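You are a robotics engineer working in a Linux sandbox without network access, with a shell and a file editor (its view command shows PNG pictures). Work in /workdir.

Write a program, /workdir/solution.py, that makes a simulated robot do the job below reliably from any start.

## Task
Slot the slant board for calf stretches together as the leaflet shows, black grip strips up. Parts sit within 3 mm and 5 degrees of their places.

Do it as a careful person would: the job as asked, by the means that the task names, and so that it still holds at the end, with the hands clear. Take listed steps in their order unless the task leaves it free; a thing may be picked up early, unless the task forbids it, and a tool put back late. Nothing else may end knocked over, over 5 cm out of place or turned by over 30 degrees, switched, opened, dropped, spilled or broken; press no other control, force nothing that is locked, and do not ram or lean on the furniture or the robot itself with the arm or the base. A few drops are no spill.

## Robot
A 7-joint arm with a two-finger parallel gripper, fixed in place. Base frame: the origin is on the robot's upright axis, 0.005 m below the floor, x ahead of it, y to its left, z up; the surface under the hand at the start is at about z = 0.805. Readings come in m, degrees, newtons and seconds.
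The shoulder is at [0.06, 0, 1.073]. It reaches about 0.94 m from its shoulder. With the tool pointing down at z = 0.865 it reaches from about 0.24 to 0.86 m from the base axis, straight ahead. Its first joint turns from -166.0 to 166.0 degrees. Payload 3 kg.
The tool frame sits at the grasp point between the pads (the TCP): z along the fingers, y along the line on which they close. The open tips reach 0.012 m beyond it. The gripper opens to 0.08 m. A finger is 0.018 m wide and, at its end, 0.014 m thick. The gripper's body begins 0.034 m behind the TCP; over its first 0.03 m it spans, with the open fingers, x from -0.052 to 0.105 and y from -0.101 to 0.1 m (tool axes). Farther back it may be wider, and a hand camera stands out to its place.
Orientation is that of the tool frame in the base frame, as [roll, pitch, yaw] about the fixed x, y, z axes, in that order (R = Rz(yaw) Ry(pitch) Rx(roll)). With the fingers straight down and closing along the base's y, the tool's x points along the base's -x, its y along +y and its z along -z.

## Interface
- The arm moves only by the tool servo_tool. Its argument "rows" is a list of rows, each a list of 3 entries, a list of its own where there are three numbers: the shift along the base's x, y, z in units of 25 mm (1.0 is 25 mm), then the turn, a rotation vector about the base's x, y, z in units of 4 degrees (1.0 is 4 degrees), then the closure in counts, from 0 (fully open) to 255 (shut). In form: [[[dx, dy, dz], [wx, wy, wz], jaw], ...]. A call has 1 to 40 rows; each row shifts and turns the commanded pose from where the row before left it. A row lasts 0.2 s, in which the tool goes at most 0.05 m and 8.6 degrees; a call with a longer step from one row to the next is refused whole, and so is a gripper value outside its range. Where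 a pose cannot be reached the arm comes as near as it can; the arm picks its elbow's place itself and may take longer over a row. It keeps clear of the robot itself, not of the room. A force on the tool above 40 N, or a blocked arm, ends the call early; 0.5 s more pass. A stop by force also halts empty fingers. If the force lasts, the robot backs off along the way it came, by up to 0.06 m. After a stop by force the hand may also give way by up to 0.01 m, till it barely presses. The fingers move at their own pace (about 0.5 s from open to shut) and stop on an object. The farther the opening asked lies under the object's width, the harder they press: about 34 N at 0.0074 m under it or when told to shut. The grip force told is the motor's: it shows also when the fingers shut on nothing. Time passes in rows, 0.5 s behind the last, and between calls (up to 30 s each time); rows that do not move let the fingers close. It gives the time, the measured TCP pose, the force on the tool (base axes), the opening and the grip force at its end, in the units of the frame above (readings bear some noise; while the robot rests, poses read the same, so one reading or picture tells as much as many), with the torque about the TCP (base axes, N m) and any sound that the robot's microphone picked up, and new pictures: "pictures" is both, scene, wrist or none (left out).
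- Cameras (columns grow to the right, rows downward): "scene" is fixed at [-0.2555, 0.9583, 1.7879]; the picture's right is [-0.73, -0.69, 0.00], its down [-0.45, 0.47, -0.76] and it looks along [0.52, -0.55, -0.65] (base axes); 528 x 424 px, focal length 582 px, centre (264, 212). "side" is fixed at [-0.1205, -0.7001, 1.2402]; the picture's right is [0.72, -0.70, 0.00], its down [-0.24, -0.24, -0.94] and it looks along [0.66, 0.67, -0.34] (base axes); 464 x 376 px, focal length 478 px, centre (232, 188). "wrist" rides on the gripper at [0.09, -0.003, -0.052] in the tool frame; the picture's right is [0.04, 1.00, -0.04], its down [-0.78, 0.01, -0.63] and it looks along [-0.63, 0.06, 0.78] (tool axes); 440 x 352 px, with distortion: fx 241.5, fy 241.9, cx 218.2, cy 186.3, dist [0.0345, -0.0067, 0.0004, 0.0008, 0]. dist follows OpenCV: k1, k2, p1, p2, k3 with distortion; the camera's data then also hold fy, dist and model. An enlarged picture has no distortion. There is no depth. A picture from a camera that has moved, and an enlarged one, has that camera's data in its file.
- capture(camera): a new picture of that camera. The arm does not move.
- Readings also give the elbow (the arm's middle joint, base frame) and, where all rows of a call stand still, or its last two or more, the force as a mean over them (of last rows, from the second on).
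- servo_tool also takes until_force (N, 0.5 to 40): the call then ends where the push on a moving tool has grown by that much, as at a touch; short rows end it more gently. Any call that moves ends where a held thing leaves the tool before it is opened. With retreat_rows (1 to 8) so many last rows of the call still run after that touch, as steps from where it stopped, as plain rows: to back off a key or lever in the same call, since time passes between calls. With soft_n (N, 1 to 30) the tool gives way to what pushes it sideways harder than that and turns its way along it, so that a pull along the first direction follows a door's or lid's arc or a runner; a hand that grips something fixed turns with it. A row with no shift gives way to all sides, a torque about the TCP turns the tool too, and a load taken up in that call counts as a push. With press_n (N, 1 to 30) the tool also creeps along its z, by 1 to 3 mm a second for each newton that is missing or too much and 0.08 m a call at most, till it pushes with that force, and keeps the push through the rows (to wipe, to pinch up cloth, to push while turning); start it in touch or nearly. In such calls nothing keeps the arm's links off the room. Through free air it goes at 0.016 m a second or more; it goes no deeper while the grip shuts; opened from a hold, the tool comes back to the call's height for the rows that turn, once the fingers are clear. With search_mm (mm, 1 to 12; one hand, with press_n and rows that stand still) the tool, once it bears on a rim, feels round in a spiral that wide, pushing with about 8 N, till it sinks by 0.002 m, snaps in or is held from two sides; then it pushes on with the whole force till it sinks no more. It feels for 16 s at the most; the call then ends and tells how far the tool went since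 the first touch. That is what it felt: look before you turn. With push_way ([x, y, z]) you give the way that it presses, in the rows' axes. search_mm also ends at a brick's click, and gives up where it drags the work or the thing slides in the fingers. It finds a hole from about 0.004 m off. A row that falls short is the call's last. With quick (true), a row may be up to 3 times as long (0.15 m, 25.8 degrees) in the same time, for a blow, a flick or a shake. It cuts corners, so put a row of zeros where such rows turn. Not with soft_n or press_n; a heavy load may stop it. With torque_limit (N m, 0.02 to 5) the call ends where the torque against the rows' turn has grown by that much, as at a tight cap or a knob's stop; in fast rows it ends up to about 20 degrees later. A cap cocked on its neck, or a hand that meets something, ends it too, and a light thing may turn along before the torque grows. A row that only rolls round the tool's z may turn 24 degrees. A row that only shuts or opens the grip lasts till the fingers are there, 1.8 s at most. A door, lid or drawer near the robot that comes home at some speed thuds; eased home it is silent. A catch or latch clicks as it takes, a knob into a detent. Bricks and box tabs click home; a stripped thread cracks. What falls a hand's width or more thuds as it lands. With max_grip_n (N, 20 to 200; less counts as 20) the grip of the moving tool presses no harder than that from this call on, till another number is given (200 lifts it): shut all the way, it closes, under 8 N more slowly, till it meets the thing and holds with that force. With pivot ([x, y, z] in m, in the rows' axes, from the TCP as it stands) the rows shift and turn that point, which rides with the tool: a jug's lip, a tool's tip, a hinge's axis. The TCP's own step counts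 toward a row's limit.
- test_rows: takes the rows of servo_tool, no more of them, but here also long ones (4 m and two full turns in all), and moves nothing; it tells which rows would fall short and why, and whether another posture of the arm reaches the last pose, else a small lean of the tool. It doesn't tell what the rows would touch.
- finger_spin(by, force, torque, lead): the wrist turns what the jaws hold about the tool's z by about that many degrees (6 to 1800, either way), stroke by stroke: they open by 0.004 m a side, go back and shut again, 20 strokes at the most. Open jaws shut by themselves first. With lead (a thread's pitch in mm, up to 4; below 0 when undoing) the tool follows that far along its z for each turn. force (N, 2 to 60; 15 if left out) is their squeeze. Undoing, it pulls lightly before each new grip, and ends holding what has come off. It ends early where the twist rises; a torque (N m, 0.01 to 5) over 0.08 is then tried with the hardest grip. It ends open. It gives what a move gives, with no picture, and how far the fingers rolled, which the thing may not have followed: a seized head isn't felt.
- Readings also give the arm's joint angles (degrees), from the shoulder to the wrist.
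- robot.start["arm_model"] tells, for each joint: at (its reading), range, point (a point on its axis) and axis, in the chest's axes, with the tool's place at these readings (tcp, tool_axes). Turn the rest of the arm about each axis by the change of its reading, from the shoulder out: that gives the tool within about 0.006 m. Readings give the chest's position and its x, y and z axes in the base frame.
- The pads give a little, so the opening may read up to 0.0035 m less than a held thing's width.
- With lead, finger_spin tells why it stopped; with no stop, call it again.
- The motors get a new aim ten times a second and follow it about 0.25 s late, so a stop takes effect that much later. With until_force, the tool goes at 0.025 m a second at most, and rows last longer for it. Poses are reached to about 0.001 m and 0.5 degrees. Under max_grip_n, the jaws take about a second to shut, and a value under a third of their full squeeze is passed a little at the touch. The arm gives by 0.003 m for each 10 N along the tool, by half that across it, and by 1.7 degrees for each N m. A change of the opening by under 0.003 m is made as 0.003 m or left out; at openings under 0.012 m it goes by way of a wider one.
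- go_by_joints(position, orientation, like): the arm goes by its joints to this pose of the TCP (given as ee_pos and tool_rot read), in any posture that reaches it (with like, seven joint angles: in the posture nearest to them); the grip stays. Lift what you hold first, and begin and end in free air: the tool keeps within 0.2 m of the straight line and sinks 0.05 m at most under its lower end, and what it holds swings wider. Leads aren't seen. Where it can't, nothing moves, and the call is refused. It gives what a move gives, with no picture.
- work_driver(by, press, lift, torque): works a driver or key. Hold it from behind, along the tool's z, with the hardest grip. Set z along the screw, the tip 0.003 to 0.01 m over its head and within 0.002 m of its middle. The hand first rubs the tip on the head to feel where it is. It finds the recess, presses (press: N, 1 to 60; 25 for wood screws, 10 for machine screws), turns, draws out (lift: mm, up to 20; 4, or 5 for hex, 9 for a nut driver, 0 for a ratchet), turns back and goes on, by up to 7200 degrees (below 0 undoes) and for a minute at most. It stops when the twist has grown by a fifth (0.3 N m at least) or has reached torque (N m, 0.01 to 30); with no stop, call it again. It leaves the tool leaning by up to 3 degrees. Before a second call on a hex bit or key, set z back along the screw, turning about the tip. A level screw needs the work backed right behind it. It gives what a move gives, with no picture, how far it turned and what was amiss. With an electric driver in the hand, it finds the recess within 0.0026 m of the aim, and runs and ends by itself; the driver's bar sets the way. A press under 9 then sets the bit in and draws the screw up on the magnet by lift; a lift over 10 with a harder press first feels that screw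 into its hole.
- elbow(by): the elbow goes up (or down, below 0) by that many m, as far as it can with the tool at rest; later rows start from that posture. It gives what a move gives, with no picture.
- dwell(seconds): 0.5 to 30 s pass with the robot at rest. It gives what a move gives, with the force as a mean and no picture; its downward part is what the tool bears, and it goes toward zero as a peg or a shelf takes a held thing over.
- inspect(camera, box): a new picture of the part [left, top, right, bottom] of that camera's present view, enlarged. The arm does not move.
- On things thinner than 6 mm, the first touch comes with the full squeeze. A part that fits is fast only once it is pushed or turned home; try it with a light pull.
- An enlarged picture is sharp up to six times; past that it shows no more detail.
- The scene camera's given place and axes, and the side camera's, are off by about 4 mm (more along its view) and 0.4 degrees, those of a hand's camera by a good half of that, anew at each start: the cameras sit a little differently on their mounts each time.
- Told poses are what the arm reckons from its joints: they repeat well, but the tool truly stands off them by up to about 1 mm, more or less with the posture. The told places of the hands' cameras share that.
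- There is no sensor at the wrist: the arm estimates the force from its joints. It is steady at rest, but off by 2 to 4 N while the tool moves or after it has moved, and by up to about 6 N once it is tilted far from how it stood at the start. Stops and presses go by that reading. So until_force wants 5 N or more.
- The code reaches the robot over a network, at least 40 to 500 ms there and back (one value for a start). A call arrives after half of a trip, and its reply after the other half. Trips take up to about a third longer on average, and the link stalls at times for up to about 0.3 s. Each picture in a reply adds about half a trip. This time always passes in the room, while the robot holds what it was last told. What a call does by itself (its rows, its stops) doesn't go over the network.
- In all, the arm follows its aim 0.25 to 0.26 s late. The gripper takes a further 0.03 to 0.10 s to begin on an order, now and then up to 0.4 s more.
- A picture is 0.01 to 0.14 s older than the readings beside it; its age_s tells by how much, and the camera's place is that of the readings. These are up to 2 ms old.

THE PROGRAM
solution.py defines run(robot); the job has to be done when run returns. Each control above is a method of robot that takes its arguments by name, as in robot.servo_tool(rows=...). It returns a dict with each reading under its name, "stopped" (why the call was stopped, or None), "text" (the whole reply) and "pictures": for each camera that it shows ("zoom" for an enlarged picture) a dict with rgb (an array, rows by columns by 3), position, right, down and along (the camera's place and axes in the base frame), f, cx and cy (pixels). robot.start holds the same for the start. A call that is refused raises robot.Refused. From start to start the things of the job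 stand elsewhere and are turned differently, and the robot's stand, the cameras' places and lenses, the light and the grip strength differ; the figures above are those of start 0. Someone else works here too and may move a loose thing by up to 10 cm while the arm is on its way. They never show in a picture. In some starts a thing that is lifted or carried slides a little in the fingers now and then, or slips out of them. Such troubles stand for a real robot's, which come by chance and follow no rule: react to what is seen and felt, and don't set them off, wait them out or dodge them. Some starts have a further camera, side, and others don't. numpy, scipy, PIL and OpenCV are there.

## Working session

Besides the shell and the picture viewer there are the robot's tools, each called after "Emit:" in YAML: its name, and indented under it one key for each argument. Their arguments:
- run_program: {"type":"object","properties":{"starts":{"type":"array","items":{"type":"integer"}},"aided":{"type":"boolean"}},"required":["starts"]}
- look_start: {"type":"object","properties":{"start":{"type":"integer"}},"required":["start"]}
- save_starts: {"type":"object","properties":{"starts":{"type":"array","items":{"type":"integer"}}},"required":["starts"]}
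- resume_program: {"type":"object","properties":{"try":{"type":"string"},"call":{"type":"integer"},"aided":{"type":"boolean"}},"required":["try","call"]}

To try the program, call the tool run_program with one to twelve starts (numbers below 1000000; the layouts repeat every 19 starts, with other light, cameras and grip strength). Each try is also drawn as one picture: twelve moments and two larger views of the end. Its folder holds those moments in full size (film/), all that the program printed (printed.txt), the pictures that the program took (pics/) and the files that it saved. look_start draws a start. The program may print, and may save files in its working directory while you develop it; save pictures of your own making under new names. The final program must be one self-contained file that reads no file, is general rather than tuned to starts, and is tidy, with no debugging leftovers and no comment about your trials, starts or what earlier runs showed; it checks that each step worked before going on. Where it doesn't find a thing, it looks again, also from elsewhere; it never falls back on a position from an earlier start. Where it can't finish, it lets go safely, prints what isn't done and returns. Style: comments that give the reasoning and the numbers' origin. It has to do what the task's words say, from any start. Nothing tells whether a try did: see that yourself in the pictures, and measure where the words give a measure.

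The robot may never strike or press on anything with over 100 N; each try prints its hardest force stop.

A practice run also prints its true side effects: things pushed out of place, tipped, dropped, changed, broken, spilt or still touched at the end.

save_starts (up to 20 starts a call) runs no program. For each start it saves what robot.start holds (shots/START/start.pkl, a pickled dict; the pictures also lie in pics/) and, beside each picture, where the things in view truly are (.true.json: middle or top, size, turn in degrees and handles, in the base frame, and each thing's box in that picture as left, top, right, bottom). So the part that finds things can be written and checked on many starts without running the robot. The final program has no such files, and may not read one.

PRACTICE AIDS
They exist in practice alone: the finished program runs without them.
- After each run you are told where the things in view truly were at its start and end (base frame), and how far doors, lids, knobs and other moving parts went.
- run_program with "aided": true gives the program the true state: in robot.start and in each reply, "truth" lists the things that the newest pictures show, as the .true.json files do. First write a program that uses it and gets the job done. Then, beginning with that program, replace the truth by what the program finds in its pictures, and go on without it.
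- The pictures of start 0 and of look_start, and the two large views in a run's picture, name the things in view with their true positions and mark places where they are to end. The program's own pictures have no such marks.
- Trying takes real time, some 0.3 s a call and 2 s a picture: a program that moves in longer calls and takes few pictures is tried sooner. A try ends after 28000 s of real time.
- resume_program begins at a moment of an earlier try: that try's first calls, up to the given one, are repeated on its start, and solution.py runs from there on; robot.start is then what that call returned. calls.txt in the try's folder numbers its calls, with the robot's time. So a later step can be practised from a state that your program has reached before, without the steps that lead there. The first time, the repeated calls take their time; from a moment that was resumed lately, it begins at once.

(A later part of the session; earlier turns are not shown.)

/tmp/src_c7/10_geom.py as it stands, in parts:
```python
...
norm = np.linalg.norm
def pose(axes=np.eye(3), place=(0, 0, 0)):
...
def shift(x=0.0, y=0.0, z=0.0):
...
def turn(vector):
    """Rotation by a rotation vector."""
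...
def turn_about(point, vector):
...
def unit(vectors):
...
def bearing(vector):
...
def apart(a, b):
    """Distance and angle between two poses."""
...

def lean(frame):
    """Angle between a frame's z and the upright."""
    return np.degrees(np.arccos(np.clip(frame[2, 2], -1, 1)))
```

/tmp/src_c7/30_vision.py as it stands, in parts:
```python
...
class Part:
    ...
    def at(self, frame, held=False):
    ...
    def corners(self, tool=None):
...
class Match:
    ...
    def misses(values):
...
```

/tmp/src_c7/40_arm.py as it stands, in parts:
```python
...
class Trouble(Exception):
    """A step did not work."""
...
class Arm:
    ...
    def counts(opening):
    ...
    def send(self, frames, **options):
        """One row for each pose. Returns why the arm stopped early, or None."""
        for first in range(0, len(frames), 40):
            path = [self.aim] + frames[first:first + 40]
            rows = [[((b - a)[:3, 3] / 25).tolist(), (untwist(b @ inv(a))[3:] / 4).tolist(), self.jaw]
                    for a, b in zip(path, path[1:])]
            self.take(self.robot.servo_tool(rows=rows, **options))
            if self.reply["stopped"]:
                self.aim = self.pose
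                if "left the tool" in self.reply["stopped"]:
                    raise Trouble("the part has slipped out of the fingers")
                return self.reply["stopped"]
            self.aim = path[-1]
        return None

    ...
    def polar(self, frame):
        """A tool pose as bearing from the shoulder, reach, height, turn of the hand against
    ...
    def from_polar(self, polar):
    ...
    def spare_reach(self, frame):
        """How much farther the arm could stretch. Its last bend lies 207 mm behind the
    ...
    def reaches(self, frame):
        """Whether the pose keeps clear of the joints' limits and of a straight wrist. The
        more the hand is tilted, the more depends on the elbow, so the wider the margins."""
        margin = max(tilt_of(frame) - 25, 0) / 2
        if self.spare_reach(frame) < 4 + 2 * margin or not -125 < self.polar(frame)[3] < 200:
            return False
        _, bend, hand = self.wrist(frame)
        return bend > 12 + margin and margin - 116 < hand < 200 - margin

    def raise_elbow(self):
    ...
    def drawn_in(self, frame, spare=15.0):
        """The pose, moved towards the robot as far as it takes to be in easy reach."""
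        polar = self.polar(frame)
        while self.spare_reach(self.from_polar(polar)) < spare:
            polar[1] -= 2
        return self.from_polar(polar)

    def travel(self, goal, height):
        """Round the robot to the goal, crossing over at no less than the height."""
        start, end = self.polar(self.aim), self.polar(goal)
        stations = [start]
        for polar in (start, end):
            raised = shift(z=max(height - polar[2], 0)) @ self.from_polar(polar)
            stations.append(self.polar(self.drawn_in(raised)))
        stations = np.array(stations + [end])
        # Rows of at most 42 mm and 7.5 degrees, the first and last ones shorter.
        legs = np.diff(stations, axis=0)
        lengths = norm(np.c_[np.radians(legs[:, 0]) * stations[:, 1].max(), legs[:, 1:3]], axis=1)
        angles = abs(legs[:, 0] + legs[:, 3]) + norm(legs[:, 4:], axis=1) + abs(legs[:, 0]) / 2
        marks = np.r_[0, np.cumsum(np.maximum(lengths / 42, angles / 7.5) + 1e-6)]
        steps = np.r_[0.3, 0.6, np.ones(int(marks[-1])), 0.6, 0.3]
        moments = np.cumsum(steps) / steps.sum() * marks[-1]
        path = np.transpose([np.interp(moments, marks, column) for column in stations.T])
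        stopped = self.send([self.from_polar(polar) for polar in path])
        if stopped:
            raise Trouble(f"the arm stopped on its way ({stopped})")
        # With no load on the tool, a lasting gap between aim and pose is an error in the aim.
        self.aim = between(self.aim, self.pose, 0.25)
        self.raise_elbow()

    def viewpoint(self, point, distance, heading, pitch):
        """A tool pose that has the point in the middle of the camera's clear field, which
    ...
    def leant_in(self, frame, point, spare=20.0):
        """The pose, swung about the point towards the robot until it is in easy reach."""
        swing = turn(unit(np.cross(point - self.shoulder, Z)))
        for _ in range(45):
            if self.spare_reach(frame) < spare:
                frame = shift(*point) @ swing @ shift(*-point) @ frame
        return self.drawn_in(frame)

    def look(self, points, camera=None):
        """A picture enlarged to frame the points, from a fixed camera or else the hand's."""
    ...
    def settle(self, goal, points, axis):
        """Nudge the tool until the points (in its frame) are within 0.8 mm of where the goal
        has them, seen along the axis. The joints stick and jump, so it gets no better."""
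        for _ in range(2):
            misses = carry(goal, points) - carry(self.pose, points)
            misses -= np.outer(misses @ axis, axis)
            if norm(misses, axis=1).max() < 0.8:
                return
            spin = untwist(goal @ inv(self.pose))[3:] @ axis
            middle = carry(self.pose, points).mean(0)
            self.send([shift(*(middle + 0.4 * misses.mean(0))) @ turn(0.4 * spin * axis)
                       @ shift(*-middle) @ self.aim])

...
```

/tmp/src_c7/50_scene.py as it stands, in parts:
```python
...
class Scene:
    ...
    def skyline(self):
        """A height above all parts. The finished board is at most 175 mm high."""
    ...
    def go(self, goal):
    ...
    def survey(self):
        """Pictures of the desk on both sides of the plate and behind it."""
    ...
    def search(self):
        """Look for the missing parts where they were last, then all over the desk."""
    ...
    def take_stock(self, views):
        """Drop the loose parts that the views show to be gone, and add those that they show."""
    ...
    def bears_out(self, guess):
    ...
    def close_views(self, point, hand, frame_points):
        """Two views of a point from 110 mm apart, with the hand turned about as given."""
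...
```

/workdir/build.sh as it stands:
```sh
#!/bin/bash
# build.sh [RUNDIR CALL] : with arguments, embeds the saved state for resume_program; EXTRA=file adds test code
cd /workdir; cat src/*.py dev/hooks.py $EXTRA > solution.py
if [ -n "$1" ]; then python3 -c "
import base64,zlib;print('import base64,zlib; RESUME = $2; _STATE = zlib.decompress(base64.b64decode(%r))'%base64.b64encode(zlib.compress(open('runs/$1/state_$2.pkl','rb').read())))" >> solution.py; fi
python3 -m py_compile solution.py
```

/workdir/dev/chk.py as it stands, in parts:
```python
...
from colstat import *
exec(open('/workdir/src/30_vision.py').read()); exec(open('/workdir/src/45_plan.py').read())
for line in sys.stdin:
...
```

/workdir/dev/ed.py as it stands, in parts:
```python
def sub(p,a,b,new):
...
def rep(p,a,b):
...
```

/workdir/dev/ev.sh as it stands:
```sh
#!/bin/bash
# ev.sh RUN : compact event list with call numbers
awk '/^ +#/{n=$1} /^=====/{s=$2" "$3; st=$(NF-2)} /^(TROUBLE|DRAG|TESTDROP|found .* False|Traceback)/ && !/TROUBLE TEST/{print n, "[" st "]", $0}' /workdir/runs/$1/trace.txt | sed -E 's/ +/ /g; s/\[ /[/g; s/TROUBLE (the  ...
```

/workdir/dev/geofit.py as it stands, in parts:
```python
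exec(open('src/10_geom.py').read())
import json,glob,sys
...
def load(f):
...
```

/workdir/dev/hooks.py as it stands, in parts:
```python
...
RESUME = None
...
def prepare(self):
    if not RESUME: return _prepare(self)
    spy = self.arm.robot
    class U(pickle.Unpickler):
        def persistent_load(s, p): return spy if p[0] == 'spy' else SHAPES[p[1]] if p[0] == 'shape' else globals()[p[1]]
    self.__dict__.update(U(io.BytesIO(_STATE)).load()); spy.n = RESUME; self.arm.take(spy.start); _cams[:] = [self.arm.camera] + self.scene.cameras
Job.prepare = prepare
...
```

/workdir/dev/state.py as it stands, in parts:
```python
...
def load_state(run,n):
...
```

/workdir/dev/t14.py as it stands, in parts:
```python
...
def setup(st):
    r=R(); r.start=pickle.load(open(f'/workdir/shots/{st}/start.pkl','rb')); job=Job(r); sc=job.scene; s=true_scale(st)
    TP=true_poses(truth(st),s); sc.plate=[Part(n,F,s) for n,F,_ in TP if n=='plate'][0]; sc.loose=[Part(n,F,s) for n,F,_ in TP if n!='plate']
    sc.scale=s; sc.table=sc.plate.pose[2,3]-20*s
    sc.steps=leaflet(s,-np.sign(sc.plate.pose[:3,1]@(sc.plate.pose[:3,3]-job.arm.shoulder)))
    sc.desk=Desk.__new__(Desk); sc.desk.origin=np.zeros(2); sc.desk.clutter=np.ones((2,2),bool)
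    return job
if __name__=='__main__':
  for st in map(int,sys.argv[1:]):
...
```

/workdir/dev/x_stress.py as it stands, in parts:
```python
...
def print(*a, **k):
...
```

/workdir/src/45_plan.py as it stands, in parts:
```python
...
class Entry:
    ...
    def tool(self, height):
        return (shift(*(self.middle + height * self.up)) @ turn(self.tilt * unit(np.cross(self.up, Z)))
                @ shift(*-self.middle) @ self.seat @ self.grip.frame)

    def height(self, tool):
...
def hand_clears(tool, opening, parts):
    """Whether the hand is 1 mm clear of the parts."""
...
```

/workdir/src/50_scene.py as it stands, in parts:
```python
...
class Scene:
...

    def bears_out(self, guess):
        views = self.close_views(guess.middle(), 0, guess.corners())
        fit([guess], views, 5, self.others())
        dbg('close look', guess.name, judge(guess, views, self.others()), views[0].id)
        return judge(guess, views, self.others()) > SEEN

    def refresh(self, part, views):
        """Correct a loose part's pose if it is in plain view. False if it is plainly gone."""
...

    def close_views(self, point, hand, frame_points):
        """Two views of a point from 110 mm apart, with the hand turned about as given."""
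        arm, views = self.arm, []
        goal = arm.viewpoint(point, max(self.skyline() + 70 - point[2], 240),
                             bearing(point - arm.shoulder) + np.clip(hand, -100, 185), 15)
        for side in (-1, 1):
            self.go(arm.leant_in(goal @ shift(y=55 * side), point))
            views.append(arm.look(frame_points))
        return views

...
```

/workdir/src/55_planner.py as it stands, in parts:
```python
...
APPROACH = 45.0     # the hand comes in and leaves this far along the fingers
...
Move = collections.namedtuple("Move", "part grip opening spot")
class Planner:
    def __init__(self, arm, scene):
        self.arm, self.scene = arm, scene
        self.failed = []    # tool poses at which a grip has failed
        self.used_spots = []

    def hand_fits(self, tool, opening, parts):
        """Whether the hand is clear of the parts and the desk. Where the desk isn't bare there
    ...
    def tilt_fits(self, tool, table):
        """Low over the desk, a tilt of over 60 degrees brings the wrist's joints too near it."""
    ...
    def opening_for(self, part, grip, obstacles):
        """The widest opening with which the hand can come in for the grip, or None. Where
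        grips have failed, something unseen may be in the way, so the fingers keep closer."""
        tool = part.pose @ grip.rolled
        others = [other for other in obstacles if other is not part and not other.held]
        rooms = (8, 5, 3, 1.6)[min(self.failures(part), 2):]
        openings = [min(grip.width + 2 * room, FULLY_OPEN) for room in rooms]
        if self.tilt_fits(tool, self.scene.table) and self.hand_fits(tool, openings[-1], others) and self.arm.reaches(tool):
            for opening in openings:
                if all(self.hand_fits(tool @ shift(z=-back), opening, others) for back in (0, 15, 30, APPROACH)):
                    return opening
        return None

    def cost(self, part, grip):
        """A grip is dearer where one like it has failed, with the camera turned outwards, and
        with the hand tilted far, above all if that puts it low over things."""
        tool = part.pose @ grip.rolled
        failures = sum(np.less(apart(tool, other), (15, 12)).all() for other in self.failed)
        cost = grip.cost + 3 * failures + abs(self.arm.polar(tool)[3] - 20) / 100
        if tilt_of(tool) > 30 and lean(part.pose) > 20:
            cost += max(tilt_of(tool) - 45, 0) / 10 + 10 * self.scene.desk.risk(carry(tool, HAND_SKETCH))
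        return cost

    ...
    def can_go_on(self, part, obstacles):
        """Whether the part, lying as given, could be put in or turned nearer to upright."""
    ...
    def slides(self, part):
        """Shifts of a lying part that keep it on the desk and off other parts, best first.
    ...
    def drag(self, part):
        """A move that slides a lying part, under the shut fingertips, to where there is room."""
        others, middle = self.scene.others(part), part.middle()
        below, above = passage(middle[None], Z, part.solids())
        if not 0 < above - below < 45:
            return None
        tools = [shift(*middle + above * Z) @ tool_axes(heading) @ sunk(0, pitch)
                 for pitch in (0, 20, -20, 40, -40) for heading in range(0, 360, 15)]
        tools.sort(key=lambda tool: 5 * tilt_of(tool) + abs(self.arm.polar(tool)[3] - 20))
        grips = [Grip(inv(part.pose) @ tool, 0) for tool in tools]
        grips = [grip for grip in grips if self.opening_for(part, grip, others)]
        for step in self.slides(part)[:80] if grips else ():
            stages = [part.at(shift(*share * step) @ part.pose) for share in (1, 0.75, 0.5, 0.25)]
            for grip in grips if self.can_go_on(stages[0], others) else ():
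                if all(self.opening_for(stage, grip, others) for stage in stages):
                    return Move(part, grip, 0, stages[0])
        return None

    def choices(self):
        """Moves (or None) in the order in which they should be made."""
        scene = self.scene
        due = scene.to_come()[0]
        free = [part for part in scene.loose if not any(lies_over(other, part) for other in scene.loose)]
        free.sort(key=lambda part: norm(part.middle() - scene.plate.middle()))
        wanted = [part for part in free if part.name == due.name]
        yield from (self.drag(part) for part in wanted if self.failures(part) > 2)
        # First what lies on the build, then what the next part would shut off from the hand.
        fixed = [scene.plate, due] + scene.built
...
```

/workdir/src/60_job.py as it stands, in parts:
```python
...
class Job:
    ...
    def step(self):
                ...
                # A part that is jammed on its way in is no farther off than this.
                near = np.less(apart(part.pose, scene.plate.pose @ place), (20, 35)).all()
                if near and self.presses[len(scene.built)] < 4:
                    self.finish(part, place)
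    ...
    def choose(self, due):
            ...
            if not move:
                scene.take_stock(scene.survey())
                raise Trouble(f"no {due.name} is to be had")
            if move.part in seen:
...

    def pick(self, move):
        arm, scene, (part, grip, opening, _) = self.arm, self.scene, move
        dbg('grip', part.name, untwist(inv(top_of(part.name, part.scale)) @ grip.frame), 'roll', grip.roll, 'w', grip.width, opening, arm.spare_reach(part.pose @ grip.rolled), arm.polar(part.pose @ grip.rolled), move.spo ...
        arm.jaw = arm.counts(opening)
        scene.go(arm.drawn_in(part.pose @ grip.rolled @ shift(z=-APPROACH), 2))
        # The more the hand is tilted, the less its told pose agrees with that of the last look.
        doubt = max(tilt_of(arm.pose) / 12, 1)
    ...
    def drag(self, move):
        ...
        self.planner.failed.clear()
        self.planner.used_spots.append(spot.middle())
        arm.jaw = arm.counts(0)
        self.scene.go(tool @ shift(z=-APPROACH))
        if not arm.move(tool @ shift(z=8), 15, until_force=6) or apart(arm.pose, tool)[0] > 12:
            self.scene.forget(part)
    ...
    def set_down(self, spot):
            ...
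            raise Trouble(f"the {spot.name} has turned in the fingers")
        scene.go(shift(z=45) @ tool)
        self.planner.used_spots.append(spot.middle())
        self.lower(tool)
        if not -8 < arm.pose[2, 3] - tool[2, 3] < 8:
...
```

View /workdir/runs/024_start100/film.png

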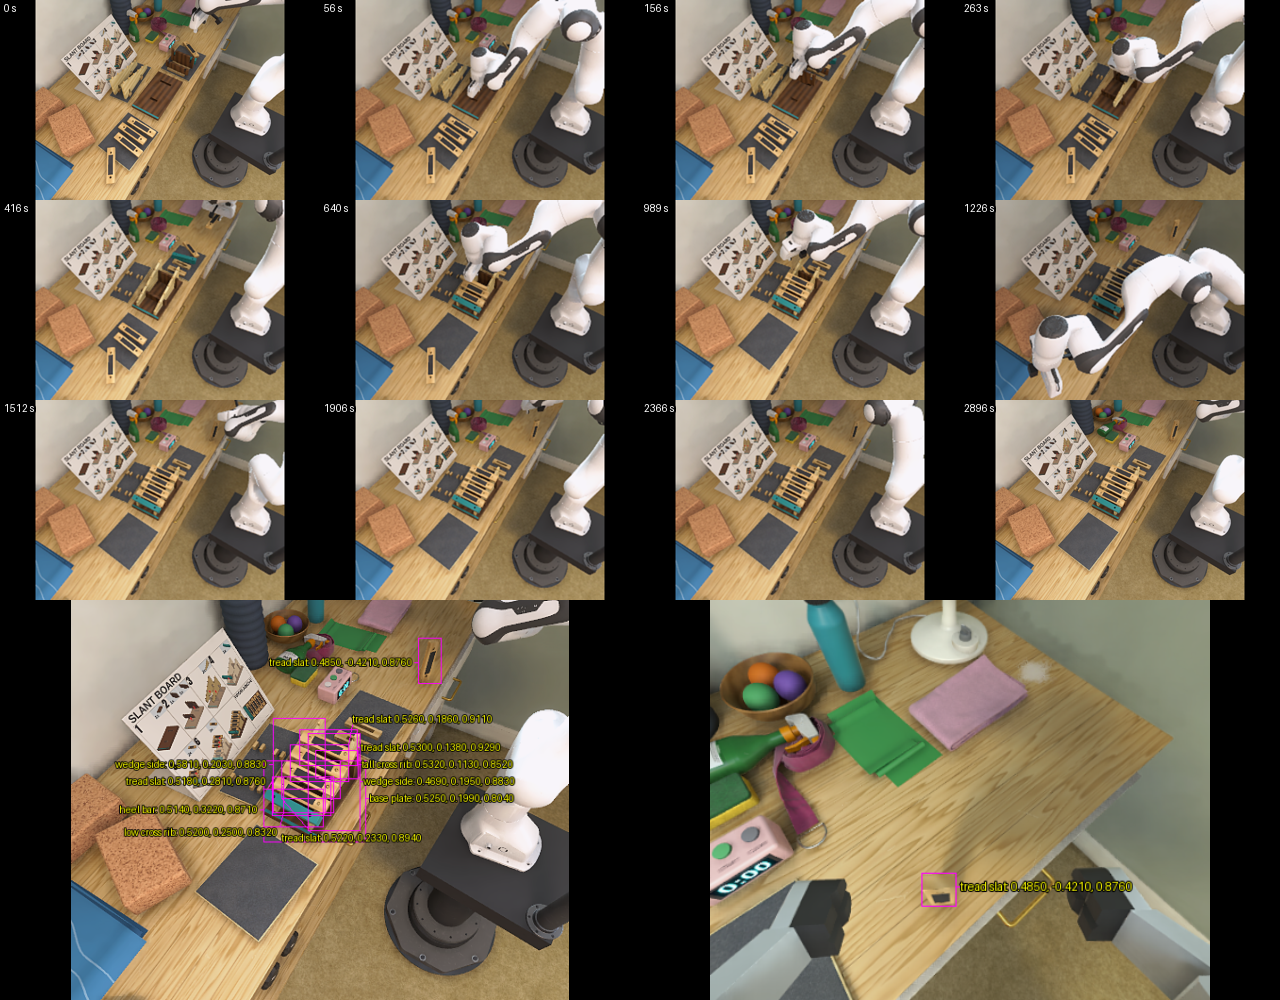

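```bash
cd /workdir; dev/ev.sh 024_start100 90 | tail -n +49 | grep -v found; awk '/^ +#/{t=substr($2,2)+0} t>2366' runs/024_start100/trace.txt | grep -E "^(grip|close|found|TROUBLE)|heard" | sed -E 's/ +/ /g; s/\[ /[/g; s/([0-9]{2,})\.[0-9]*/\1/g' | cut -c1-130 | head -50
```

```text
#1136 [1127] slat is not in the fingers
#1229 [1138] slat is not in the fingers
#1353 [1231] no slat is to be had
#1431 [1356] slat is not in the fingers
found slat False 0.6 [484 -421 870] [1. 0.01 -0. ] 1194
close look slat 0.69 1218
grip slat [24 -0. -4.38 0. -10 -0. ] roll 0 w 36 42 330 [-45 585 899 194 20 -77 0. ] None
TROUBLE the slat is not in the fingers
found slat False 0.58 [808 -568 802] [0.09 -0.89 0.44] 1234
close look slat 0.32 1242
found slat False 0.57 [448 -788 794 ] [0.05 -1. -0.07] 1234
close look slat 0.31 1246
found slat False 0.59 [320 894 803] [0.06 -1. 0.05] 1250
close look slat 0.22 1274
found slat False 0.49 [507 -827 800] [0.02 -1. -0.02] 1250
close look slat 0.01 1279
found slat False 0.53 [517 -510 794] [0.01 -1. -0.02] 1283
close look slat 0.13 1307
found slat False 0.51 [380 479 822 ] [-0.02 -1. -0.06] 1283
close look slat 0.17 1311
found slat False 0.49 [756 578 854] [0.03 0.86 -0.5 ] 1283
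close look slat 0.28 1316
found slat False 0.61 [418 870 890] [-0.77 -0.03 -0.63] 1320
close look slat 0.03 1344
found slat False 0.56 [755 578 855 ] [-0.03 0.85 -0.52] 1320
close look slat 0.39 1348
found slat False 0.54 [579 -331 806] [-0.02 -1. -0.04] 1320
close look slat 0.35 1352
TROUBLE no slat is to be had
found slat False 0.56 [330 785 802] [-0.02 -1. 0.09] 1358
close look slat 0.08 1382
found slat False 0.51 [507 -828 803] [-0.02 -1. -0.01] 1358
close look slat 0.01 1387
found slat False 0.48 [409 716 801] [0.05 -1. 0.03] 1358
close look slat 0.0 1392
found slat False 0.59 [485 -421 871] [1. 0.01 -0.01] 1396
close look slat 0.67 1420
grip slat [24 -0. -4.38 0. -10 -0. ] roll 0 w 36 42 330 [-45 585 899 194 20 -77 0. ] None
TROUBLE the slat is not in the fingers
```

```bash
cd /workdir; awk '/^ +#/{t=substr($2,2)+0} t>2366' runs/024_start100/trace.txt | grep -E "^ +#" | sed -E 's/ +/ /g; s/\[ /[/g' | python3 -c "
import sys,re
for l in sys.stdin:
    p=list(map(float,re.search(r'\[([^]]*)\]',l).group(1).split()))
    if p[0]>620 and p[1]<0: print(l[:170].strip())
"; cd dev; python3 show.py 024_start100 4 0.6 -1234 -1236 -1238 -1240 -1242 -1244 -1246 -1248
```

```text
#1241 t2458 12 [694.2 -552. 999. ] F [0.7, -0.4, -0.1] w 79.9 0.1 q [-30 48 -16 66 19 42 -13] lag [-11.5 1.4 44. ] [-3. -4.6 -0.3]
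#1243 t2460 8 [761.6 -462.3 986.3] F [0.9, 1.4, 1.0] w 79.9 0.0 q [-22 49 -17 66 15 40 -2] lag [-8.5 1.8 32.9] [-2.1 -3.7 -0.5]
#1277 t2540 40 [817.4 -386.1 1004.3] F [1.1, 0.0, 1.4] w 79.9 0.1 q [-27 54 1 50 0 55 -1]
#1337 t2656 7 [633.8 -187.6 1210.8] F [2.0, 0.8, -2.1] w 79.9 0.0 q [-9 26 -12 59 5 113 -2] lag [-0.1 -0.7 0.2] [0.1 -0.1 -0.2]
#1353 t2717 7 [623.4 -289. 979.3] F [2.9, 0.2, -0.1] w 79.9 0.1 q [-13 29 -17 89 9 77 0] lag [-0. -0. -0.3] [0. -0.1 -0.1]
#1355 t2719 3 [623.3 -289.1 979.6] F [3.0, 0.1, -0.4] w 79.9 0.0 q [-13 29 -17 89 9 77 0] lag [-0.1 -0.1 0. ] [0. -0.1 -0.1]
#1356 t2721 6 [632.6 -295.1 1022.5] F [1.8, 0.8, -1.4] w 79.9 0.0 q [-14 29 -17 82 9 83 0] lag [-0.6 0.2 -0.5] [0. -0.1 -0.1]
#1385 t2793 40 [782.1 -418.4 1004. ] F [2.6, 0.9, -0.7] w 79.9 0.1 q [-27 51 -5 54 5 57 -4]
```

View /workdir/pics/a.png

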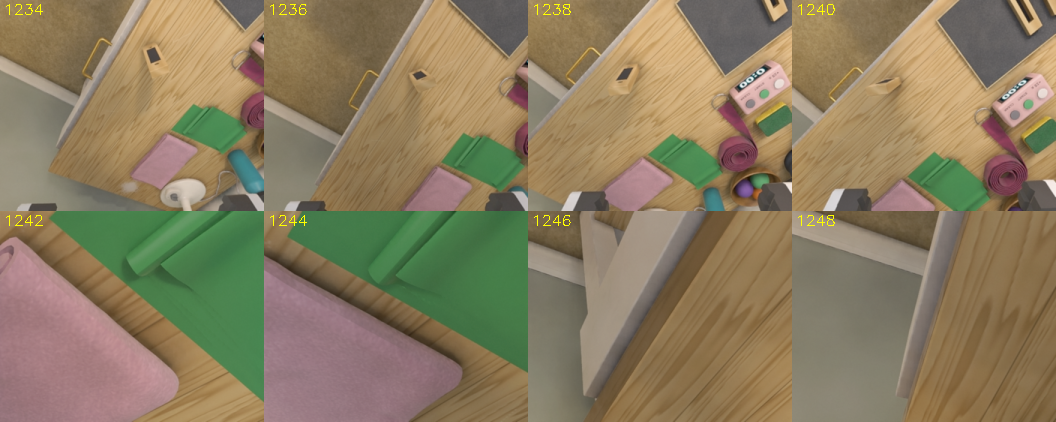

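```bash
cd /workdir; for d in runs/01[5-9]_* runs/02[0-4]_*; do n=$(grep -c "out of reach" $d/trace.txt); [ $n -gt 0 ] && echo $d $n && grep "out of reach" $d/trace.txt | head -2 | sed -E 's/ +/ /g; s/\[ /[/g; s/ F .* q / q /; s/out of reach, approached as far as the arm can//' | cut -c1-330; done; python3 -c "
import pickle;s=pickle.load(open('/workdir/shots/0/start.pkl','rb'));print(s.keys());print(s['arm_model'])"
```

```text
runs/015_start16 1
 #382 t610 0 {'by': 0.2} [345.4 544.1 865.3] q [51 29 12 109 -11 46 -37] : row 1
runs/015_start4 1
 #2 t6 0 {'by': 0.2} [138.8 423.6 1230.9] q [42 -18 31 109 7 98 -8] : row 1
runs/016_start11 1
 #24 t45 0 {'by': 0.2} [298.1 226.4 1045. ] q [48 -45 -5 165 -5 50 5] : row 1
runs/017_start11 3
 #24 t45 0 {'by': 0.2} [298.5 226.5 1044.6] q [48 -45 -5 165 -5 50 5] : row 1
 #170 t337 0 {'by': 0.2} [822.2 -229.9 982.3] q [-5 38 -13 86 -18 28 45] : row 1
runs/018_start15 1
 #410 t746 0 {'by': 0.2} [493.7 -509.8 987.9] q [-41 36 -12 77 9 82 5] : row 1
runs/018_start26 2
 #24 t40 0 {'by': 0.2} [328.6 48.1 1041.6] q [22 -61 -12 172 -14 59 11] : row 1
 #29 t50 0 {'by': 0.2} [508.8 65.3 1056.8] q [36 -17 -27 137 -9 58 -164] : row 1
runs/018_start30 2
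 #188 t393 0 {'by': 0.2} [295. 222.6 1064.5] q [23 -41 11 156 24 68 72] : row 1
 #529 t1026 0 {'by': 0.2} [231.1 419.1 1209.6] q [19 -16 42 108 9 95 -9] : row 1
runs/018_start32 1
 #30 t66 0 {'by': 0.2} [516.3 325.2 839.7] q [66 27 -29 124 23 34 -25] : row 1
runs/019_start0 1
 #319 t788 0 {'by': 0.2} [386.3 106.9 1080.3] q [10 -36 13 151 -7 67 -75] : row 1
runs/020_start21 1
 #348 t630 0 {'by': 0.2} [112.3 674.1 983.8] q [72 28 19 93 -27 62 -75] : row 1
runs/020_start30 2
 #64 t124 0 {'by': 0.2} [20.2 620. 983.1] q [76 27 20 92 -7 76 9] : row 1
 #349 t595 0 {'by': 0.2} [73. 598.8 870.9] q [84 24 4 116 -2 38 -100] : row 1
runs/020_start32 1
 #30 t66 0 {'by': 0.2} [516.8 325.1 839.7] q [65 27 -29 124 23 34 -25] : row 1
runs/020_start39 2
 #24 t39 0 {'by': 0.2} [435.1 44.1 1051.1] q [22 -35 -16 157 -12 48 9] : row 1
 #288 t731 0 {'by': 0.2} [410.1 -552.9 1044.5] q [-45 26 -20 86 21 78 49] : row 1
runs/020_start48 2
 #358 t589 0 {'by': 0.2} [11. 623.5 988.7] q [86 24 13 96 -16 71 -36] : row 1
 #435 t705 0 {'by': 0.2} [713.6 -141.5 988.4] q [2 34 -23 82 23 78 34] : row 1
runs/021_start26 2
 #34 t50 0 {'by': 0.2} [328.6 48.5 1040.3] q [23 -62 -14 173 -16 59 12] : row 1
 #45 t64 0 {'by': 0.2} [508. 65.6 1055.6] q [47 -19 -37 137 -13 58 -160] : row 1
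runs/021_start39 1
 #34 t49 0 {'by': 0.2} [435.4 44.3 1050.9] q [23 -35 -17 157 -13 48 9] : row 1
runs/022_start39 1
 #24 t40 0 {'by': 0.2} [435.4 44.5 1050.2] q [22 -35 -16 157 -13 47 9] : row 1
runs/022_start58 1
 #226 t450 0 {'by': 0.2} [438.8 -549.1 866.8] q [-39 36 -17 99 14 46 85] : row 1
runs/022_start64 4
 #24 t40 0 {'by': 0.2} [332.9 48.5 1036.6] q [21 -60 -12 172 -14 57 11] : row 1
 #29 t49 0 {'by': 0.2} [514.1 63.1 1053.9] q [55 -20 -45 136 -16 59 -158] : row 1
runs/022_start67 1
 #377 t661 0 {'by': 0.2} [61. 662.5 874.8] q [82 34 8 98 -10 50 -45] : row 1
runs/022_start70 1
 #30 t58 0 {'by': 0.2} [517.5 324.3 839.4] q [62 26 -26 124 20 33 -24] : row 1
runs/022_start75 1
 #475 t900 0 {'by': 0.2} [681.3 32.1 987.9] q [27 24 -31 100 27 69 46] : row 1
runs/023_start73 1
 #74 t162 0 {'by': 0.2} [444.8 -488.1 978.4] q [-38 27 -16 92 5 75 -9] : row 1
runs/024_start100 27
 #502 t865 0 {'by': 0.2} [485. -359.5 858.9] q [-26 21 -13 125 8 33 43] : row 1
 #633 t1097 17 [433.7 -409. 1040.8] q [45 -28 -96 152 -5 -32 -208] : row 10 (row 10: joint 6, 7 at its end (1 is at the shoulder); short by 0.004 m and 3.0 degrees) lag [-1.5 -16.5 133.7] [9.7 14.3 -1.7]
runs/024_start101 1
 #385 t656 0 {'by': 0.2} [474.8 -89. 1210.5] q [-27 -16 13 113 2 94 -3] : row 1
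runs/024_start102 4
 #24 t44 0 {'by': 0.2} [340.3 53.4 1035.3] q [23 -58 -14 171 -15 56 13] : row 1
 #29 t55 0 {'by': 0.2} [505. 59.8 1049.7] q [45 -19 -36 138 -13 57 -161] : row 1
runs/024_start104 1
 #562 t1094 0 {'by': 0.2} [539. 391.5 987.3] q [2 27 39 98 -6 68 53] : row 1 stops so far: 6, the hardest at 117 N
dict_keys(['stopped', 'text', 'time_s', 'ee_pos', 'tool_rot', 'wrist_force', 'wrist_torque', 'gripper_width', 'finger_force', 'joint angles', 'elbow', 'chest position', 'chest axes', 'pictures', 'arm_model'])
{'at': [-6.04, -22.22, -19.63, 138.38, -8.18, 62.91, -20.55], 'range': [[-164.0, 164.0], [-99.0, 99.0], [-164.0, 164.0], [6.0, 174.0], [-164.0, 164.0], [-33.0, 179.0], [-209.0, 119.0]], 'point': [[0.06, 0.0, 0.0], [0.06, 0.0, 0.0], [-0.0588, 0.0126, 0.2925], [0.0098, -0.0226, 0.3219], [0.3606, -0.1667, 0.2197], [0.3606, -0.1667, 0.2197], [0.4429, -0.1975, 0.1127]], 'axis': [[0.0, 0.0, 1.0], [0.1052, 0.9945, 0.0], [-0.3761, 0.0398, 0.9257], [0.4084, 0.9039, 0.1271], [0.8336, -0.3126, -0.4555], [0.3513, 0.9363, 0.0005], [0.0, 0.0005, -1.0]], 'slides': [False, False, False, False, False, False, False], 'tcp': [0.4429, -0.1975, 0.0127], 'tool_axes': [[-1.0, 0.0002, 0.0], [0.0002, 1.0, 0.0005], [0.0, 0.0005, -1.0]]}
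```

```bash
cd /workdir/dev; cat > /tmp/e.py <<'E'
from ed import *
A='src/40_arm.py'
rep(A,'''            if self.reply["stopped"]:
                self.aim = self.pose
                if "left the tool" in self.reply["stopped"]:
                    raise Trouble("the part has slipped out of the fingers")
                return self.reply["stopped"]
''','''            # Under the greatest force that doesn't stop it, the arm gives by 12 mm.
            short = np.greater(apart(self.pose, path[-1]), (14, 5)).any()
            stopped = self.reply["stopped"] or short and "out of reach"
            if stopped:
                self.aim = self.pose
                if "left the tool" in stopped:
                    raise Trouble("the part has slipped out of the fingers")
                return stopped
''')
rep(A,'''        return bend > 12 + margin and margin - 116 < hand < 200 - margin
''','''        # If the hand's turn on the wrist differs much from that in the room, the wrist would
        # have to flip over on the way.
        return (bend > 12 + margin and margin - 116 < hand < 200 - margin
                and abs(hand - self.polar(frame)[3]) < 90)
''')
sub(A,'''        while self.spare_reach(self.from_polar(polar)) < spare:''','''        steps = np.r_[0.3''','''        while self.spare_reach(frame) < spare:
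            polar[1] -= spare + 0.5 - self.spare_reach(frame)
            frame = self.from_polar(polar)
        return frame

    def way_up(self, frame, height):
        """Poses from this one up to the height, as straight as the arm's reach allows."""
        rise = max(height - frame[2, 3], 0)
        rises = np.linspace(0, rise, int(rise / 25) + 2)[1:]
        return [frame] + [self.drawn_in(shift(z=rise) @ frame, min(2 + rise / 4, 15)) for rise in rises]

    def travel(self, goal, height):
        """Round the robot to the goal, crossing over at no less than the height."""
        up, down = ([self.polar(frame) for frame in self.way_up(end, height)] for end in (self.aim, goal))
        # The arc keeps within 90 mm of its chord, for tall things stand at the desk's back.
        middle, sweep = (up[-1] + down[-1]) / 2, np.radians(up[-1][0] - down[-1][0])
        chord = up[-1][1] * down[-1][1] / middle[1] * np.cos(sweep / 2)
        middle[1] = min(middle[1], max(chord + 90, 400))
        stations = np.array(up + [middle] + down[::-1])
        legs = np.diff(stations, axis=0)
        lengths = norm(np.c_[np.radians(legs[:, 0]) * stations[:, 1].max(), legs[:, 1:3]], axis=1)
        angles = abs(legs[:, 0] + legs[:, 3]) + norm(legs[:, 4:], axis=1) + abs(legs[:, 0]) / 2
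        # Rows of at most 42 mm and 7.5 degrees, the first and last ones shorter. Downwards they
        # are 14 mm: if the hand meets something, the arm's lag then adds less than 60 N.
        strides = np.where(np.arange(len(legs)) > len(up), 14, 42)
        marks = np.r_[0, np.cumsum(np.maximum(lengths / strides, angles / 7.5) + 1e-6)]
''')
rep(A,'''        stopped = self.send([self.from_polar(polar) for polar in path])
        if stopped:
            raise Trouble(f"the arm stopped on its way ({stopped})")
''','''        if self.send([self.from_polar(polar) for polar in path]):
            raise Trouble("the arm was stopped on its way")
''')
rep(A,'''        swing = turn(unit(np.cross(point - self.shoulder, Z)))
''','''        swing = turn_about(point, unit(np.cross(point - self.shoulder, Z)))
''')
rep(A,'shift(*point) @ swing @ shift(*-point) @ frame','swing @ frame')
rep(A,'''            self.send([shift(*(middle + 0.4 * misses.mean(0))) @ turn(0.4 * spin * axis)
                       @ shift(*-middle) @ self.aim])''','''            self.send([shift(*0.4 * misses.mean(0)) @ turn_about(middle, 0.4 * spin * axis) @ self.aim])''')
rep('src/45_plan.py','''        return (shift(*(self.middle + height * self.up)) @ turn(self.tilt * unit(np.cross(self.up, Z)))
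                @ shift(*-self.middle) @ self.seat @ self.grip.frame)''','''        leant = turn_about(self.middle, self.tilt * unit(np.cross(self.up, Z))) @ self.seat
        return shift(*height * self.up) @ leant @ self.grip.frame''')

S='src/50_scene.py'
rep(S,'''    def bears_out(self, guess):
        views = self.close_views(guess.middle(), 0, guess.corners())
''','''    def bears_out(self, guess):
        """A look-alike may lie among tall things, so the hand keeps well above it. What lies
        out of the arm's reach is of no use."""
        if norm((guess.middle() - self.arm.shoulder)[:2]) > 870:
            return False
        views = self.close_views(guess.middle(), 0, guess.corners(), 400)
''')
sub(S,'''    def close_views(''','''            views.append(arm.look(frame_points))''','''    def close_views(self, point, hand, frame_points, distance=240):
        """Two views of a point, some 25 degrees apart, with the hand turned about as given."""
        arm, views = self.arm, []
        goal = arm.viewpoint(point, max(self.skyline() + 70 - point[2], distance),
                             bearing(point - arm.shoulder) + np.clip(hand, -100, 185), 15)
        for side in (-1, 1):
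            self.go(arm.leant_in(goal @ shift(y=0.23 * distance * side), point))
''')

P='src/55_planner.py'
rep(P,'''        self.used_spots = []
''','''        self.barred = []    # and those on the way to which the arm was stopped
        self.used_spots = []
''')
sub(P,'''        if self.tilt_fits(tool, self.scene.table) and self.hand_fits(tool, openings[-1]''','''    def cost(''','''        if (self.tilt_fits(tool, self.scene.table) and self.hand_fits(tool, openings[-1], others)
                and self.arm.reaches(tool) and not any(close(tool, other, 60, 25) for other in self.barred)):
            top = max(other.corners()[:, 2].max() for other in others + [part])
            way_up = self.arm.way_up(tool @ shift(z=-APPROACH), top + 30)
            for opening in openings:
                if (all(self.hand_fits(tool @ shift(z=-back), opening, others) for back in (0, 15, 30, APPROACH))
                        and all(hand_clears(frame, opening, others + [part]) for frame in way_up)):
                    return opening
        return None

''')
rep(P,'np.less(apart(tool, other), (15, 12)).all()','close(tool, other, 15, 12)')
rep(A,'short = np.greater(apart(self.pose, path[-1]), (14, 5)).any()','short = not close(self.pose, path[-1], 14, 5)')
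rep('src/10_geom.py','''def lean(frame):''','''def close(a, b, distance, angle):
    return np.less(apart(a, b), (distance, angle)).all()


def lean(frame):''')
sub(P,'''        for step in self.slides(part)[:80]''','''    def choices(''','''        # Once it is off what it leans on, it will lie on the nearest of its faces.
        up = max(np.r_[part.pose[:3, :3].T, -part.pose[:3, :3].T], key=lambda axis: axis[2])
        level = turn_about(middle, unit(np.cross(up, Z)) * np.degrees(np.arccos(min(up[2], 1))))
        # If no slide promises a grip, any change is better than none.
        for choosy, step in itertools.product((True, False), self.slides(part)[:80] if grips else ()):
            stages = [part.at(shift(*share * step) @ part.pose) for share in (1, 0.75, 0.5, 0.25)]
            if not choosy or self.can_go_on(part.at(shift(*step) @ level @ part.pose), others):
                for grip in grips:
                    if all(self.opening_for(stage, grip, others) for stage in stages):
                        return Move(part, grip, 0, stages[0])
        return None

''')
J='src/60_job.py'
rep(J,'''                near = np.less(apart(part.pose, scene.plate.pose @ place), (20, 35)).all()
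                if near and self.presses''','''                if close(part.pose, scene.plate.pose @ place, 20, 35) and self.presses''')
rep(J,'''                scene.take_stock(scene.survey())
                raise''','''                self.planner.barred.clear()
                scene.take_stock(scene.survey())
                raise''')
rep(J,'''    def pick(self, move):''','''    def approach(self, tool, opening):
        """A pose that the arm is stopped short of stays barred."""
        self.arm.jaw = self.arm.counts(opening)
        self.planner.barred.append(tool)
        self.scene.go(self.arm.drawn_in(tool @ shift(z=-APPROACH), 2))
        self.planner.barred.pop()

    def pick(self, move):''')
rep(J,'''        arm.jaw = arm.counts(opening)
        scene.go(arm.drawn_in(part.pose @ grip.rolled @ shift(z=-APPROACH), 2))
''','''        self.approach(part.pose @ grip.rolled, opening)
''')
rep(J,'''        arm.jaw = arm.counts(0)
        self.scene.go(tool @ shift(z=-APPROACH))
''','''        self.approach(tool, 0)
''')
rep(J,'''        scene.go(shift(z=45) @ tool)
        self.planner.used_spots.append(spot.middle())
''','''        self.planner.used_spots.append(spot.middle())
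        scene.go(shift(z=45) @ tool)
''')
rep('dev/state.py','return job\n','job.planner.barred=[]; return job\n')
E
PYTHONPATH=. python3 /tmp/e.py; cat > t34.py <<'E'
# plan from a saved state: t34.py RUN:N ...
from state import *
import time
np.set_printoptions(precision=0,suppress=True,linewidth=200)
for a in sys.argv[1:]:
    r,n=a.split(':'); job=load_state(r,int(n)); sc=job.scene; sc.desk.stale=False; t=time.time()
    m=next(filter(None,job.planner.choices()),None)
    print(a,m and (m.part.name,m.part.middle(),round(m.opening),job.arm.polar(m.part.pose@m.grip.frame),m.spot and (m.spot.middle(),m.spot.pose[2,:3])),round(time.time()-t))
E
python3 t34.py 024_start104:241 024_start100:628 024_start102:364 024_start102:339 022_start75:486 2>&1 | tail; cat t14.py | head -40
```

```text
024_start104:241 ('wedge', array([ 507., -483.,  931.]), 28, array([-47., 649., 987., 197.,  -9.,  31.,   0.]), (array([ 586., -504.,  869.]), array([0., 0., 1.]))) 6
024_start100:628 ('slat', array([ 484., -422.,  876.]), 53, array([-45., 599., 947.,  15.,   0.,   0.,   0.]), (array([ 504., -302.,  876.]), array([1., 0., 0.]))) 2
024_start102:364 ('heel bar', array([448., 252., 813.]), 0, array([ 33., 463., 842.,  27.,   0.,   0.,   0.]), (array([433., 278., 813.]), array([0., 1., 1.]))) 4
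024_start102:339 ('heel bar', array([449., 252., 812.]), 0, array([ 33., 463., 842.,  27.,   0.,   0.,   0.]), (array([470., 273., 812.]), array([0., 1., 1.]))) 1
022_start75:486 ('slat', array([ 52., 804., 815.]), 51, array([ 91., 805., 827.,  19.,   4.,  -6.,   0.]), None) 0
# offline planner test on the true layouts
from replay import *
for f in ('40_arm','45_plan','50_scene','55_planner','60_job'): exec(open(f'/workdir/src/{f}.py').read())
class R: pass
def setup(st):
    r=R(); r.start=pickle.load(open(f'/workdir/shots/{st}/start.pkl','rb')); job=Job(r); sc=job.scene; s=true_scale(st)
    TP=true_poses(truth(st),s); sc.plate=[Part(n,F,s) for n,F,_ in TP if n=='plate'][0]; sc.loose=[Part(n,F,s) for n,F,_ in TP if n!='plate']
    sc.scale=s; sc.table=sc.plate.pose[2,3]-20*s
    sc.steps=leaflet(s,-np.sign(sc.plate.pose[:3,1]@(sc.plate.pose[:3,3]-job.arm.shoulder)))
    sc.desk=Desk.__new__(Desk); sc.desk.origin=np.zeros(2); sc.desk.clutter=np.ones((2,2),bool)
    return job
if __name__=='__main__':
  for st in map(int,sys.argv[1:]):
    job=setup(st); sc=job.scene; P=job.planner; t0=time.time(); o=''
    def detour(part):
        m=next(P.moves(part,sc.others(),0),None)
        return m and Move(part,m[0],m[1],'x')
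    P.detour=detour; aside=[]
    while sc.to_come():
        due=sc.to_come()[0]; m=next(filter(None,P.choices()),None)
        if m and m.spot: o+=' DETOUR(%s)'%m.part.name; sc.loose.remove(m.part); aside.append(m.part.name); continue
        if m:
            g=untwist(inv(top_of(m.part.name,sc.scale))@m.grip.frame); o+=' %s%.1f/%d%s'%(m.part.name[0],m.grip.cost,m.opening-m.grip.width,'r%d'%m.grip.roll if m.grip.roll else ''); sc.loose.remove(m.part)
        elif due.name in aside: aside.remove(due.name)
        else: o+=' NONE(%s)'%due.name
        sc.built.append(due)
    print(st,o,'%.0fs'%(time.time()-t0),flush=True)
```

```bash
cd /workdir/dev; (OMP_NUM_THREADS=1 python3 t14.py 0 1 2 3 4 5 6 7 8 9 > /tmp/a.txt 2>&1 & OMP_NUM_THREADS=1 python3 t14.py 10 11 12 13 14 15 16 17 18 > /tmp/b.txt 2>&1; wait); cat /tmp/a.txt /tmp/b.txt | sed -E 's/ [a-z][0-2]\.[0-9]\/1[56]//g' | tr '\n' '|'; cd ..; sed -i 's/spy.n = RESUME;/spy.n = RESUME; self.planner.__dict__.setdefault("barred", []);/' dev/hooks.py; cat > dev/x_one.py <<'E'

_s1 = Job.step
def _one(self):
    self.__dict__.setdefault('last', len(self.scene.built))
    _s1(self)
    if len(self.scene.built) > self.last: self.scene.steps = self.scene.steps[:len(self.scene.built)]
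Job.step = _one
Job.review = lambda self: None
E
EXTRA=dev/x_one.py ./build.sh 024_start102 339; grep -nE "^ *(338|339|340)\b" runs/024_start102/calls.txt | cut -c1-100
```

```text
0  s0.0/10 2s|1  DETOUR(slat) 3s|2  DETOUR(slat) 3s|3  s2.0/10 2s|4  DETOUR(slat) 3s|5  DETOUR(slat) s0.0/6 3s|6  DETOUR(slat) 3s|7 r-3 DETOUR(slat) 3s|8  DETOUR(slat) 3s|9  s2.0/3 2s|10  2s|11  s0.0/6 2s|12  DETOUR(slat) 3s|13 r-2 DETOUR(slat) 3s|14  w5.0/16r-10 DETOUR(slat) 3s|15 r-3 s0.0/3 2s|16  DETOUR(slat) 3s|17  DETOUR(slat) 3s|18  1s|338:338 676.3 s servo_tool
339:339 678.1 s servo_tool
340:340 684.8 s servo_tool
```

Emit:
resume_program:
  try: "024_start102"
  call: 339
  aided: true

```text
start 102: the program ran to its end; ended at 680 s after 1 calls; force stops 0; side effects: none; picture: runs/025_start102/film.png
truly, at the start (base frame, m): base plate middle [0.443, 0.066, 0.801], turned -91.0 degrees; low cross rib middle [0.485, -0.123, 0.826], turned 87.0 degrees; tall cross rib middle [0.48, -0.209, 0.847], turned 83.0 degrees; wedge side middle [0.664, 0.052, 0.862], turned 97.0 degrees; wedge side middle [0.729, 0.059, 0.862], turned 97.0 degrees; heel bar middle [0.457, -0.254, 0.815], turned 75.0 degrees; tread slat middle [0.486, 0.551, 0.804], turned 59.0 degrees; tread slat middle [0.458, 0.437, 0.807], turned 82.0 degrees; tread slat middle [0.468, 0.358, 0.807], turned 93.0 degrees; tread slat middle [0.497, 0.29, 0.807], turned 99.0 degrees; tread slat middle [0.515, -0.478, 0.799], turned 84.0 degrees; tread board middle [0.479, 0.384, 0.796], turned -86.0 degrees
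truly, at the end (base frame, m): base plate middle [0.437, 0.069, 0.801], turned -94.0 degrees; low cross rib middle [0.44, 0.116, 0.827], turned 87.0 degrees; tall cross rib middle [0.432, -0.01, 0.845], turned 87.0 degrees; wedge side middle [0.386, 0.072, 0.873], turned -93.0 degrees; wedge side middle [0.488, 0.066, 0.873], turned -93.0 degrees; heel bar middle [0.45, 0.252, 0.812], turned 94.0 degrees; tread slat middle [0.486, 0.552, 0.804], turned 59.0 degrees; tread slat middle [0.458, 0.437, 0.807], turned 82.0 degrees; tread slat middle [0.456, -0.573, 0.799], turned -75.0 degrees; tread slat middle [0.656, 0.289, 0.799], turned 30.0 degrees; tread slat middle [0.515, -0.478, 0.799], turned 84.0 degrees; right bench drawer middle [0.535, -0.687, 0.66], slid to 0.0605 (shut 0.0, open 0.36); resistance band middle [0.771, -0.638, 0.794], its own corners [[0.644, -0.723, 0.792], [0.836, -0.677, 0.797], [0.826, -0.56, 0.795], [0.635, -0.605, 0.792]], 29% lying open; hold timer middle [0.653, -0.295, 0.821], turned -99.0 degrees; rib board middle [0.476, -0.242, 0.802], turned -97.0 degrees; stretch strap middle [0.821, -0.481, 0.811], its own corners [[0.657, -0.452, 0.794], [0.852, -0.502, 0.793], [0.852, -0.502, 0.833], [0.656, -0.412, 0.794]], 21% lying open
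truly, parts that move: add key slides from 0 (shut) to 2 (open) mm: -0 at the start, -0 to -0 on the way, -0 at the end; start key slides from 0 (shut) to 2 (open) mm: -0 at the start, -0 to -0 on the way, -0 at the end; clear key slides from 0 (shut) to 2 (open) mm: -0 at the start, -0 to -0 on the way, -0 at the end; mat spray trigger turns from 0 (shut) to 20 (open) degrees: -0 at the start, -0 to -0 on the way, -0 at the end; middle bench drawer slides from 0 (shut) to 360 (open) mm: 0 at the start, 0 to 0 on the way, 0 at the end; right bench drawer slides from 0 (shut) to 360 (open) mm: 60.5 at the start, 60.5 to 60.5 on the way, 60.5 at the end; log book cover turns from 0 (shut) to 178 (open) degrees: -0 at the start, -0 to -0 on the way, -0 at the end
Not done. Still to be put in: heel bar, slat, slat, slat, slat, slat
```

```bash
cd /workdir; cat runs/025_start102/printed.txt | sort | uniq -c | cut -c1-250; sed 's#/workdir/src/{f}#/tmp/src_c7/{f}#' dev/t14.py > dev/t14old.py; cd dev; python3 t14old.py 1 2 4 5 | sed -E 's/ [a-z][0-2]\.[0-9]\/1[56]//g' | tr '\n' '|'; rm t14old.py
```

```text
      1 Not done. Still to be put in: heel bar, slat, slat, slat, slat, slat
1  DETOUR(slat) 3s|2  DETOUR(slat) 3s|4  DETOUR(slat) 3s|5  DETOUR(slat) s0.0/6 3s|
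```

```bash
cd /workdir; cut -c1-200 runs/025_start102/trace.txt; cd dev; python3 -c "
from state import *
print(load_state('024_start102',339).troubles)"; grep -n "default=0) >=" ../solution.py
```

```text
   #340 t680 7  [ 457.7 -571.2  999.7] F [-1.4, 1.6, 1.1] w 43.3 0.0 q [-31  33 -30  86  18  64  99] lag [0.4 0.7 0.8] [-0.  0. -0.]
real 524.6 cpu 0.81
Counter({(2, 'TEST DROP'): 2, (4, 'TEST DROP'): 1})
2334:            if max(self.troubles.values(), default=0) >= 8:
```

```bash
cd /workdir; cat >> dev/hooks.py <<'E'
_work0 = Job.work
def _work1(self):
    if RESUME: self.prepare()
    return _work0(self)
Job.work = _work1
E
EXTRA=dev/x_one.py ./build.sh 024_start102 339
```

```text
(no output)
```

Emit:
resume_program:
  try: "024_start102"
  call: 339
  aided: true

```text
start 102: the program ran to its end; ended at 864 s after 82 calls; force stops 0; side effects: none; picture: runs/026_start102/film.png
truly, at the start (base frame, m): base plate middle [0.443, 0.066, 0.801], turned -91.0 degrees; low cross rib middle [0.485, -0.123, 0.826], turned 87.0 degrees; tall cross rib middle [0.48, -0.209, 0.847], turned 83.0 degrees; wedge side middle [0.664, 0.052, 0.862], turned 97.0 degrees; wedge side middle [0.729, 0.059, 0.862], turned 97.0 degrees; heel bar middle [0.457, -0.254, 0.815], turned 75.0 degrees; tread slat middle [0.486, 0.551, 0.804], turned 59.0 degrees; tread slat middle [0.458, 0.437, 0.807], turned 82.0 degrees; tread slat middle [0.468, 0.358, 0.807], turned 93.0 degrees; tread slat middle [0.497, 0.29, 0.807], turned 99.0 degrees; tread slat middle [0.515, -0.478, 0.799], turned 84.0 degrees; tread board middle [0.479, 0.384, 0.796], turned -86.0 degrees
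truly, at the end (base frame, m): base plate middle [0.437, 0.069, 0.801], turned -94.0 degrees; low cross rib middle [0.44, 0.116, 0.827], turned 87.0 degrees; tall cross rib middle [0.432, -0.01, 0.845], turned 87.0 degrees; wedge side middle [0.385, 0.072, 0.873], turned -93.0 degrees; wedge side middle [0.488, 0.066, 0.873], turned -93.0 degrees; heel bar middle [0.443, 0.182, 0.862], turned -93.0 degrees; tread slat middle [0.486, 0.552, 0.804], turned 59.0 degrees; tread slat middle [0.458, 0.437, 0.807], turned 82.0 degrees; tread slat middle [0.456, -0.573, 0.799], turned -75.0 degrees; tread slat middle [0.656, 0.289, 0.799], turned 30.0 degrees; tread slat middle [0.515, -0.478, 0.799], turned 84.0 degrees; tread board middle [0.479, 0.384, 0.796], turned -86.0 degrees; wedge board middle [0.697, 0.056, 0.803], turned -83.0 degrees; yoga block middle [0.742, 0.472, 0.83], turned 17.0 degrees; middle bench drawer middle [0.575, 0.061, 0.66], slid to 0.0 (shut 0.0, open 0.36)
truly, parts that move: right bench drawer slides from 0 (shut) to 360 (open) mm: 60.5 at the start, 60.5 to 60.5 on the way, 60.5 at the end; clear key slides from 0 (shut) to 2 (open) mm: -0 at the start, -0 to -0 on the way, -0 at the end; log book cover turns from 0 (shut) to 178 (open) degrees: -0 at the start, -0 to -0 on the way, -0 at the end; middle bench drawer slides from 0 (shut) to 360 (open) mm: 0 at the start, 0 to 0 on the way, 0 at the end; start key slides from 0 (shut) to 2 (open) mm: -0 at the start, -0 to -0 on the way, -0 at the end
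Trouble: the heel bar is not where it was seen.
The slant board is put together.
```

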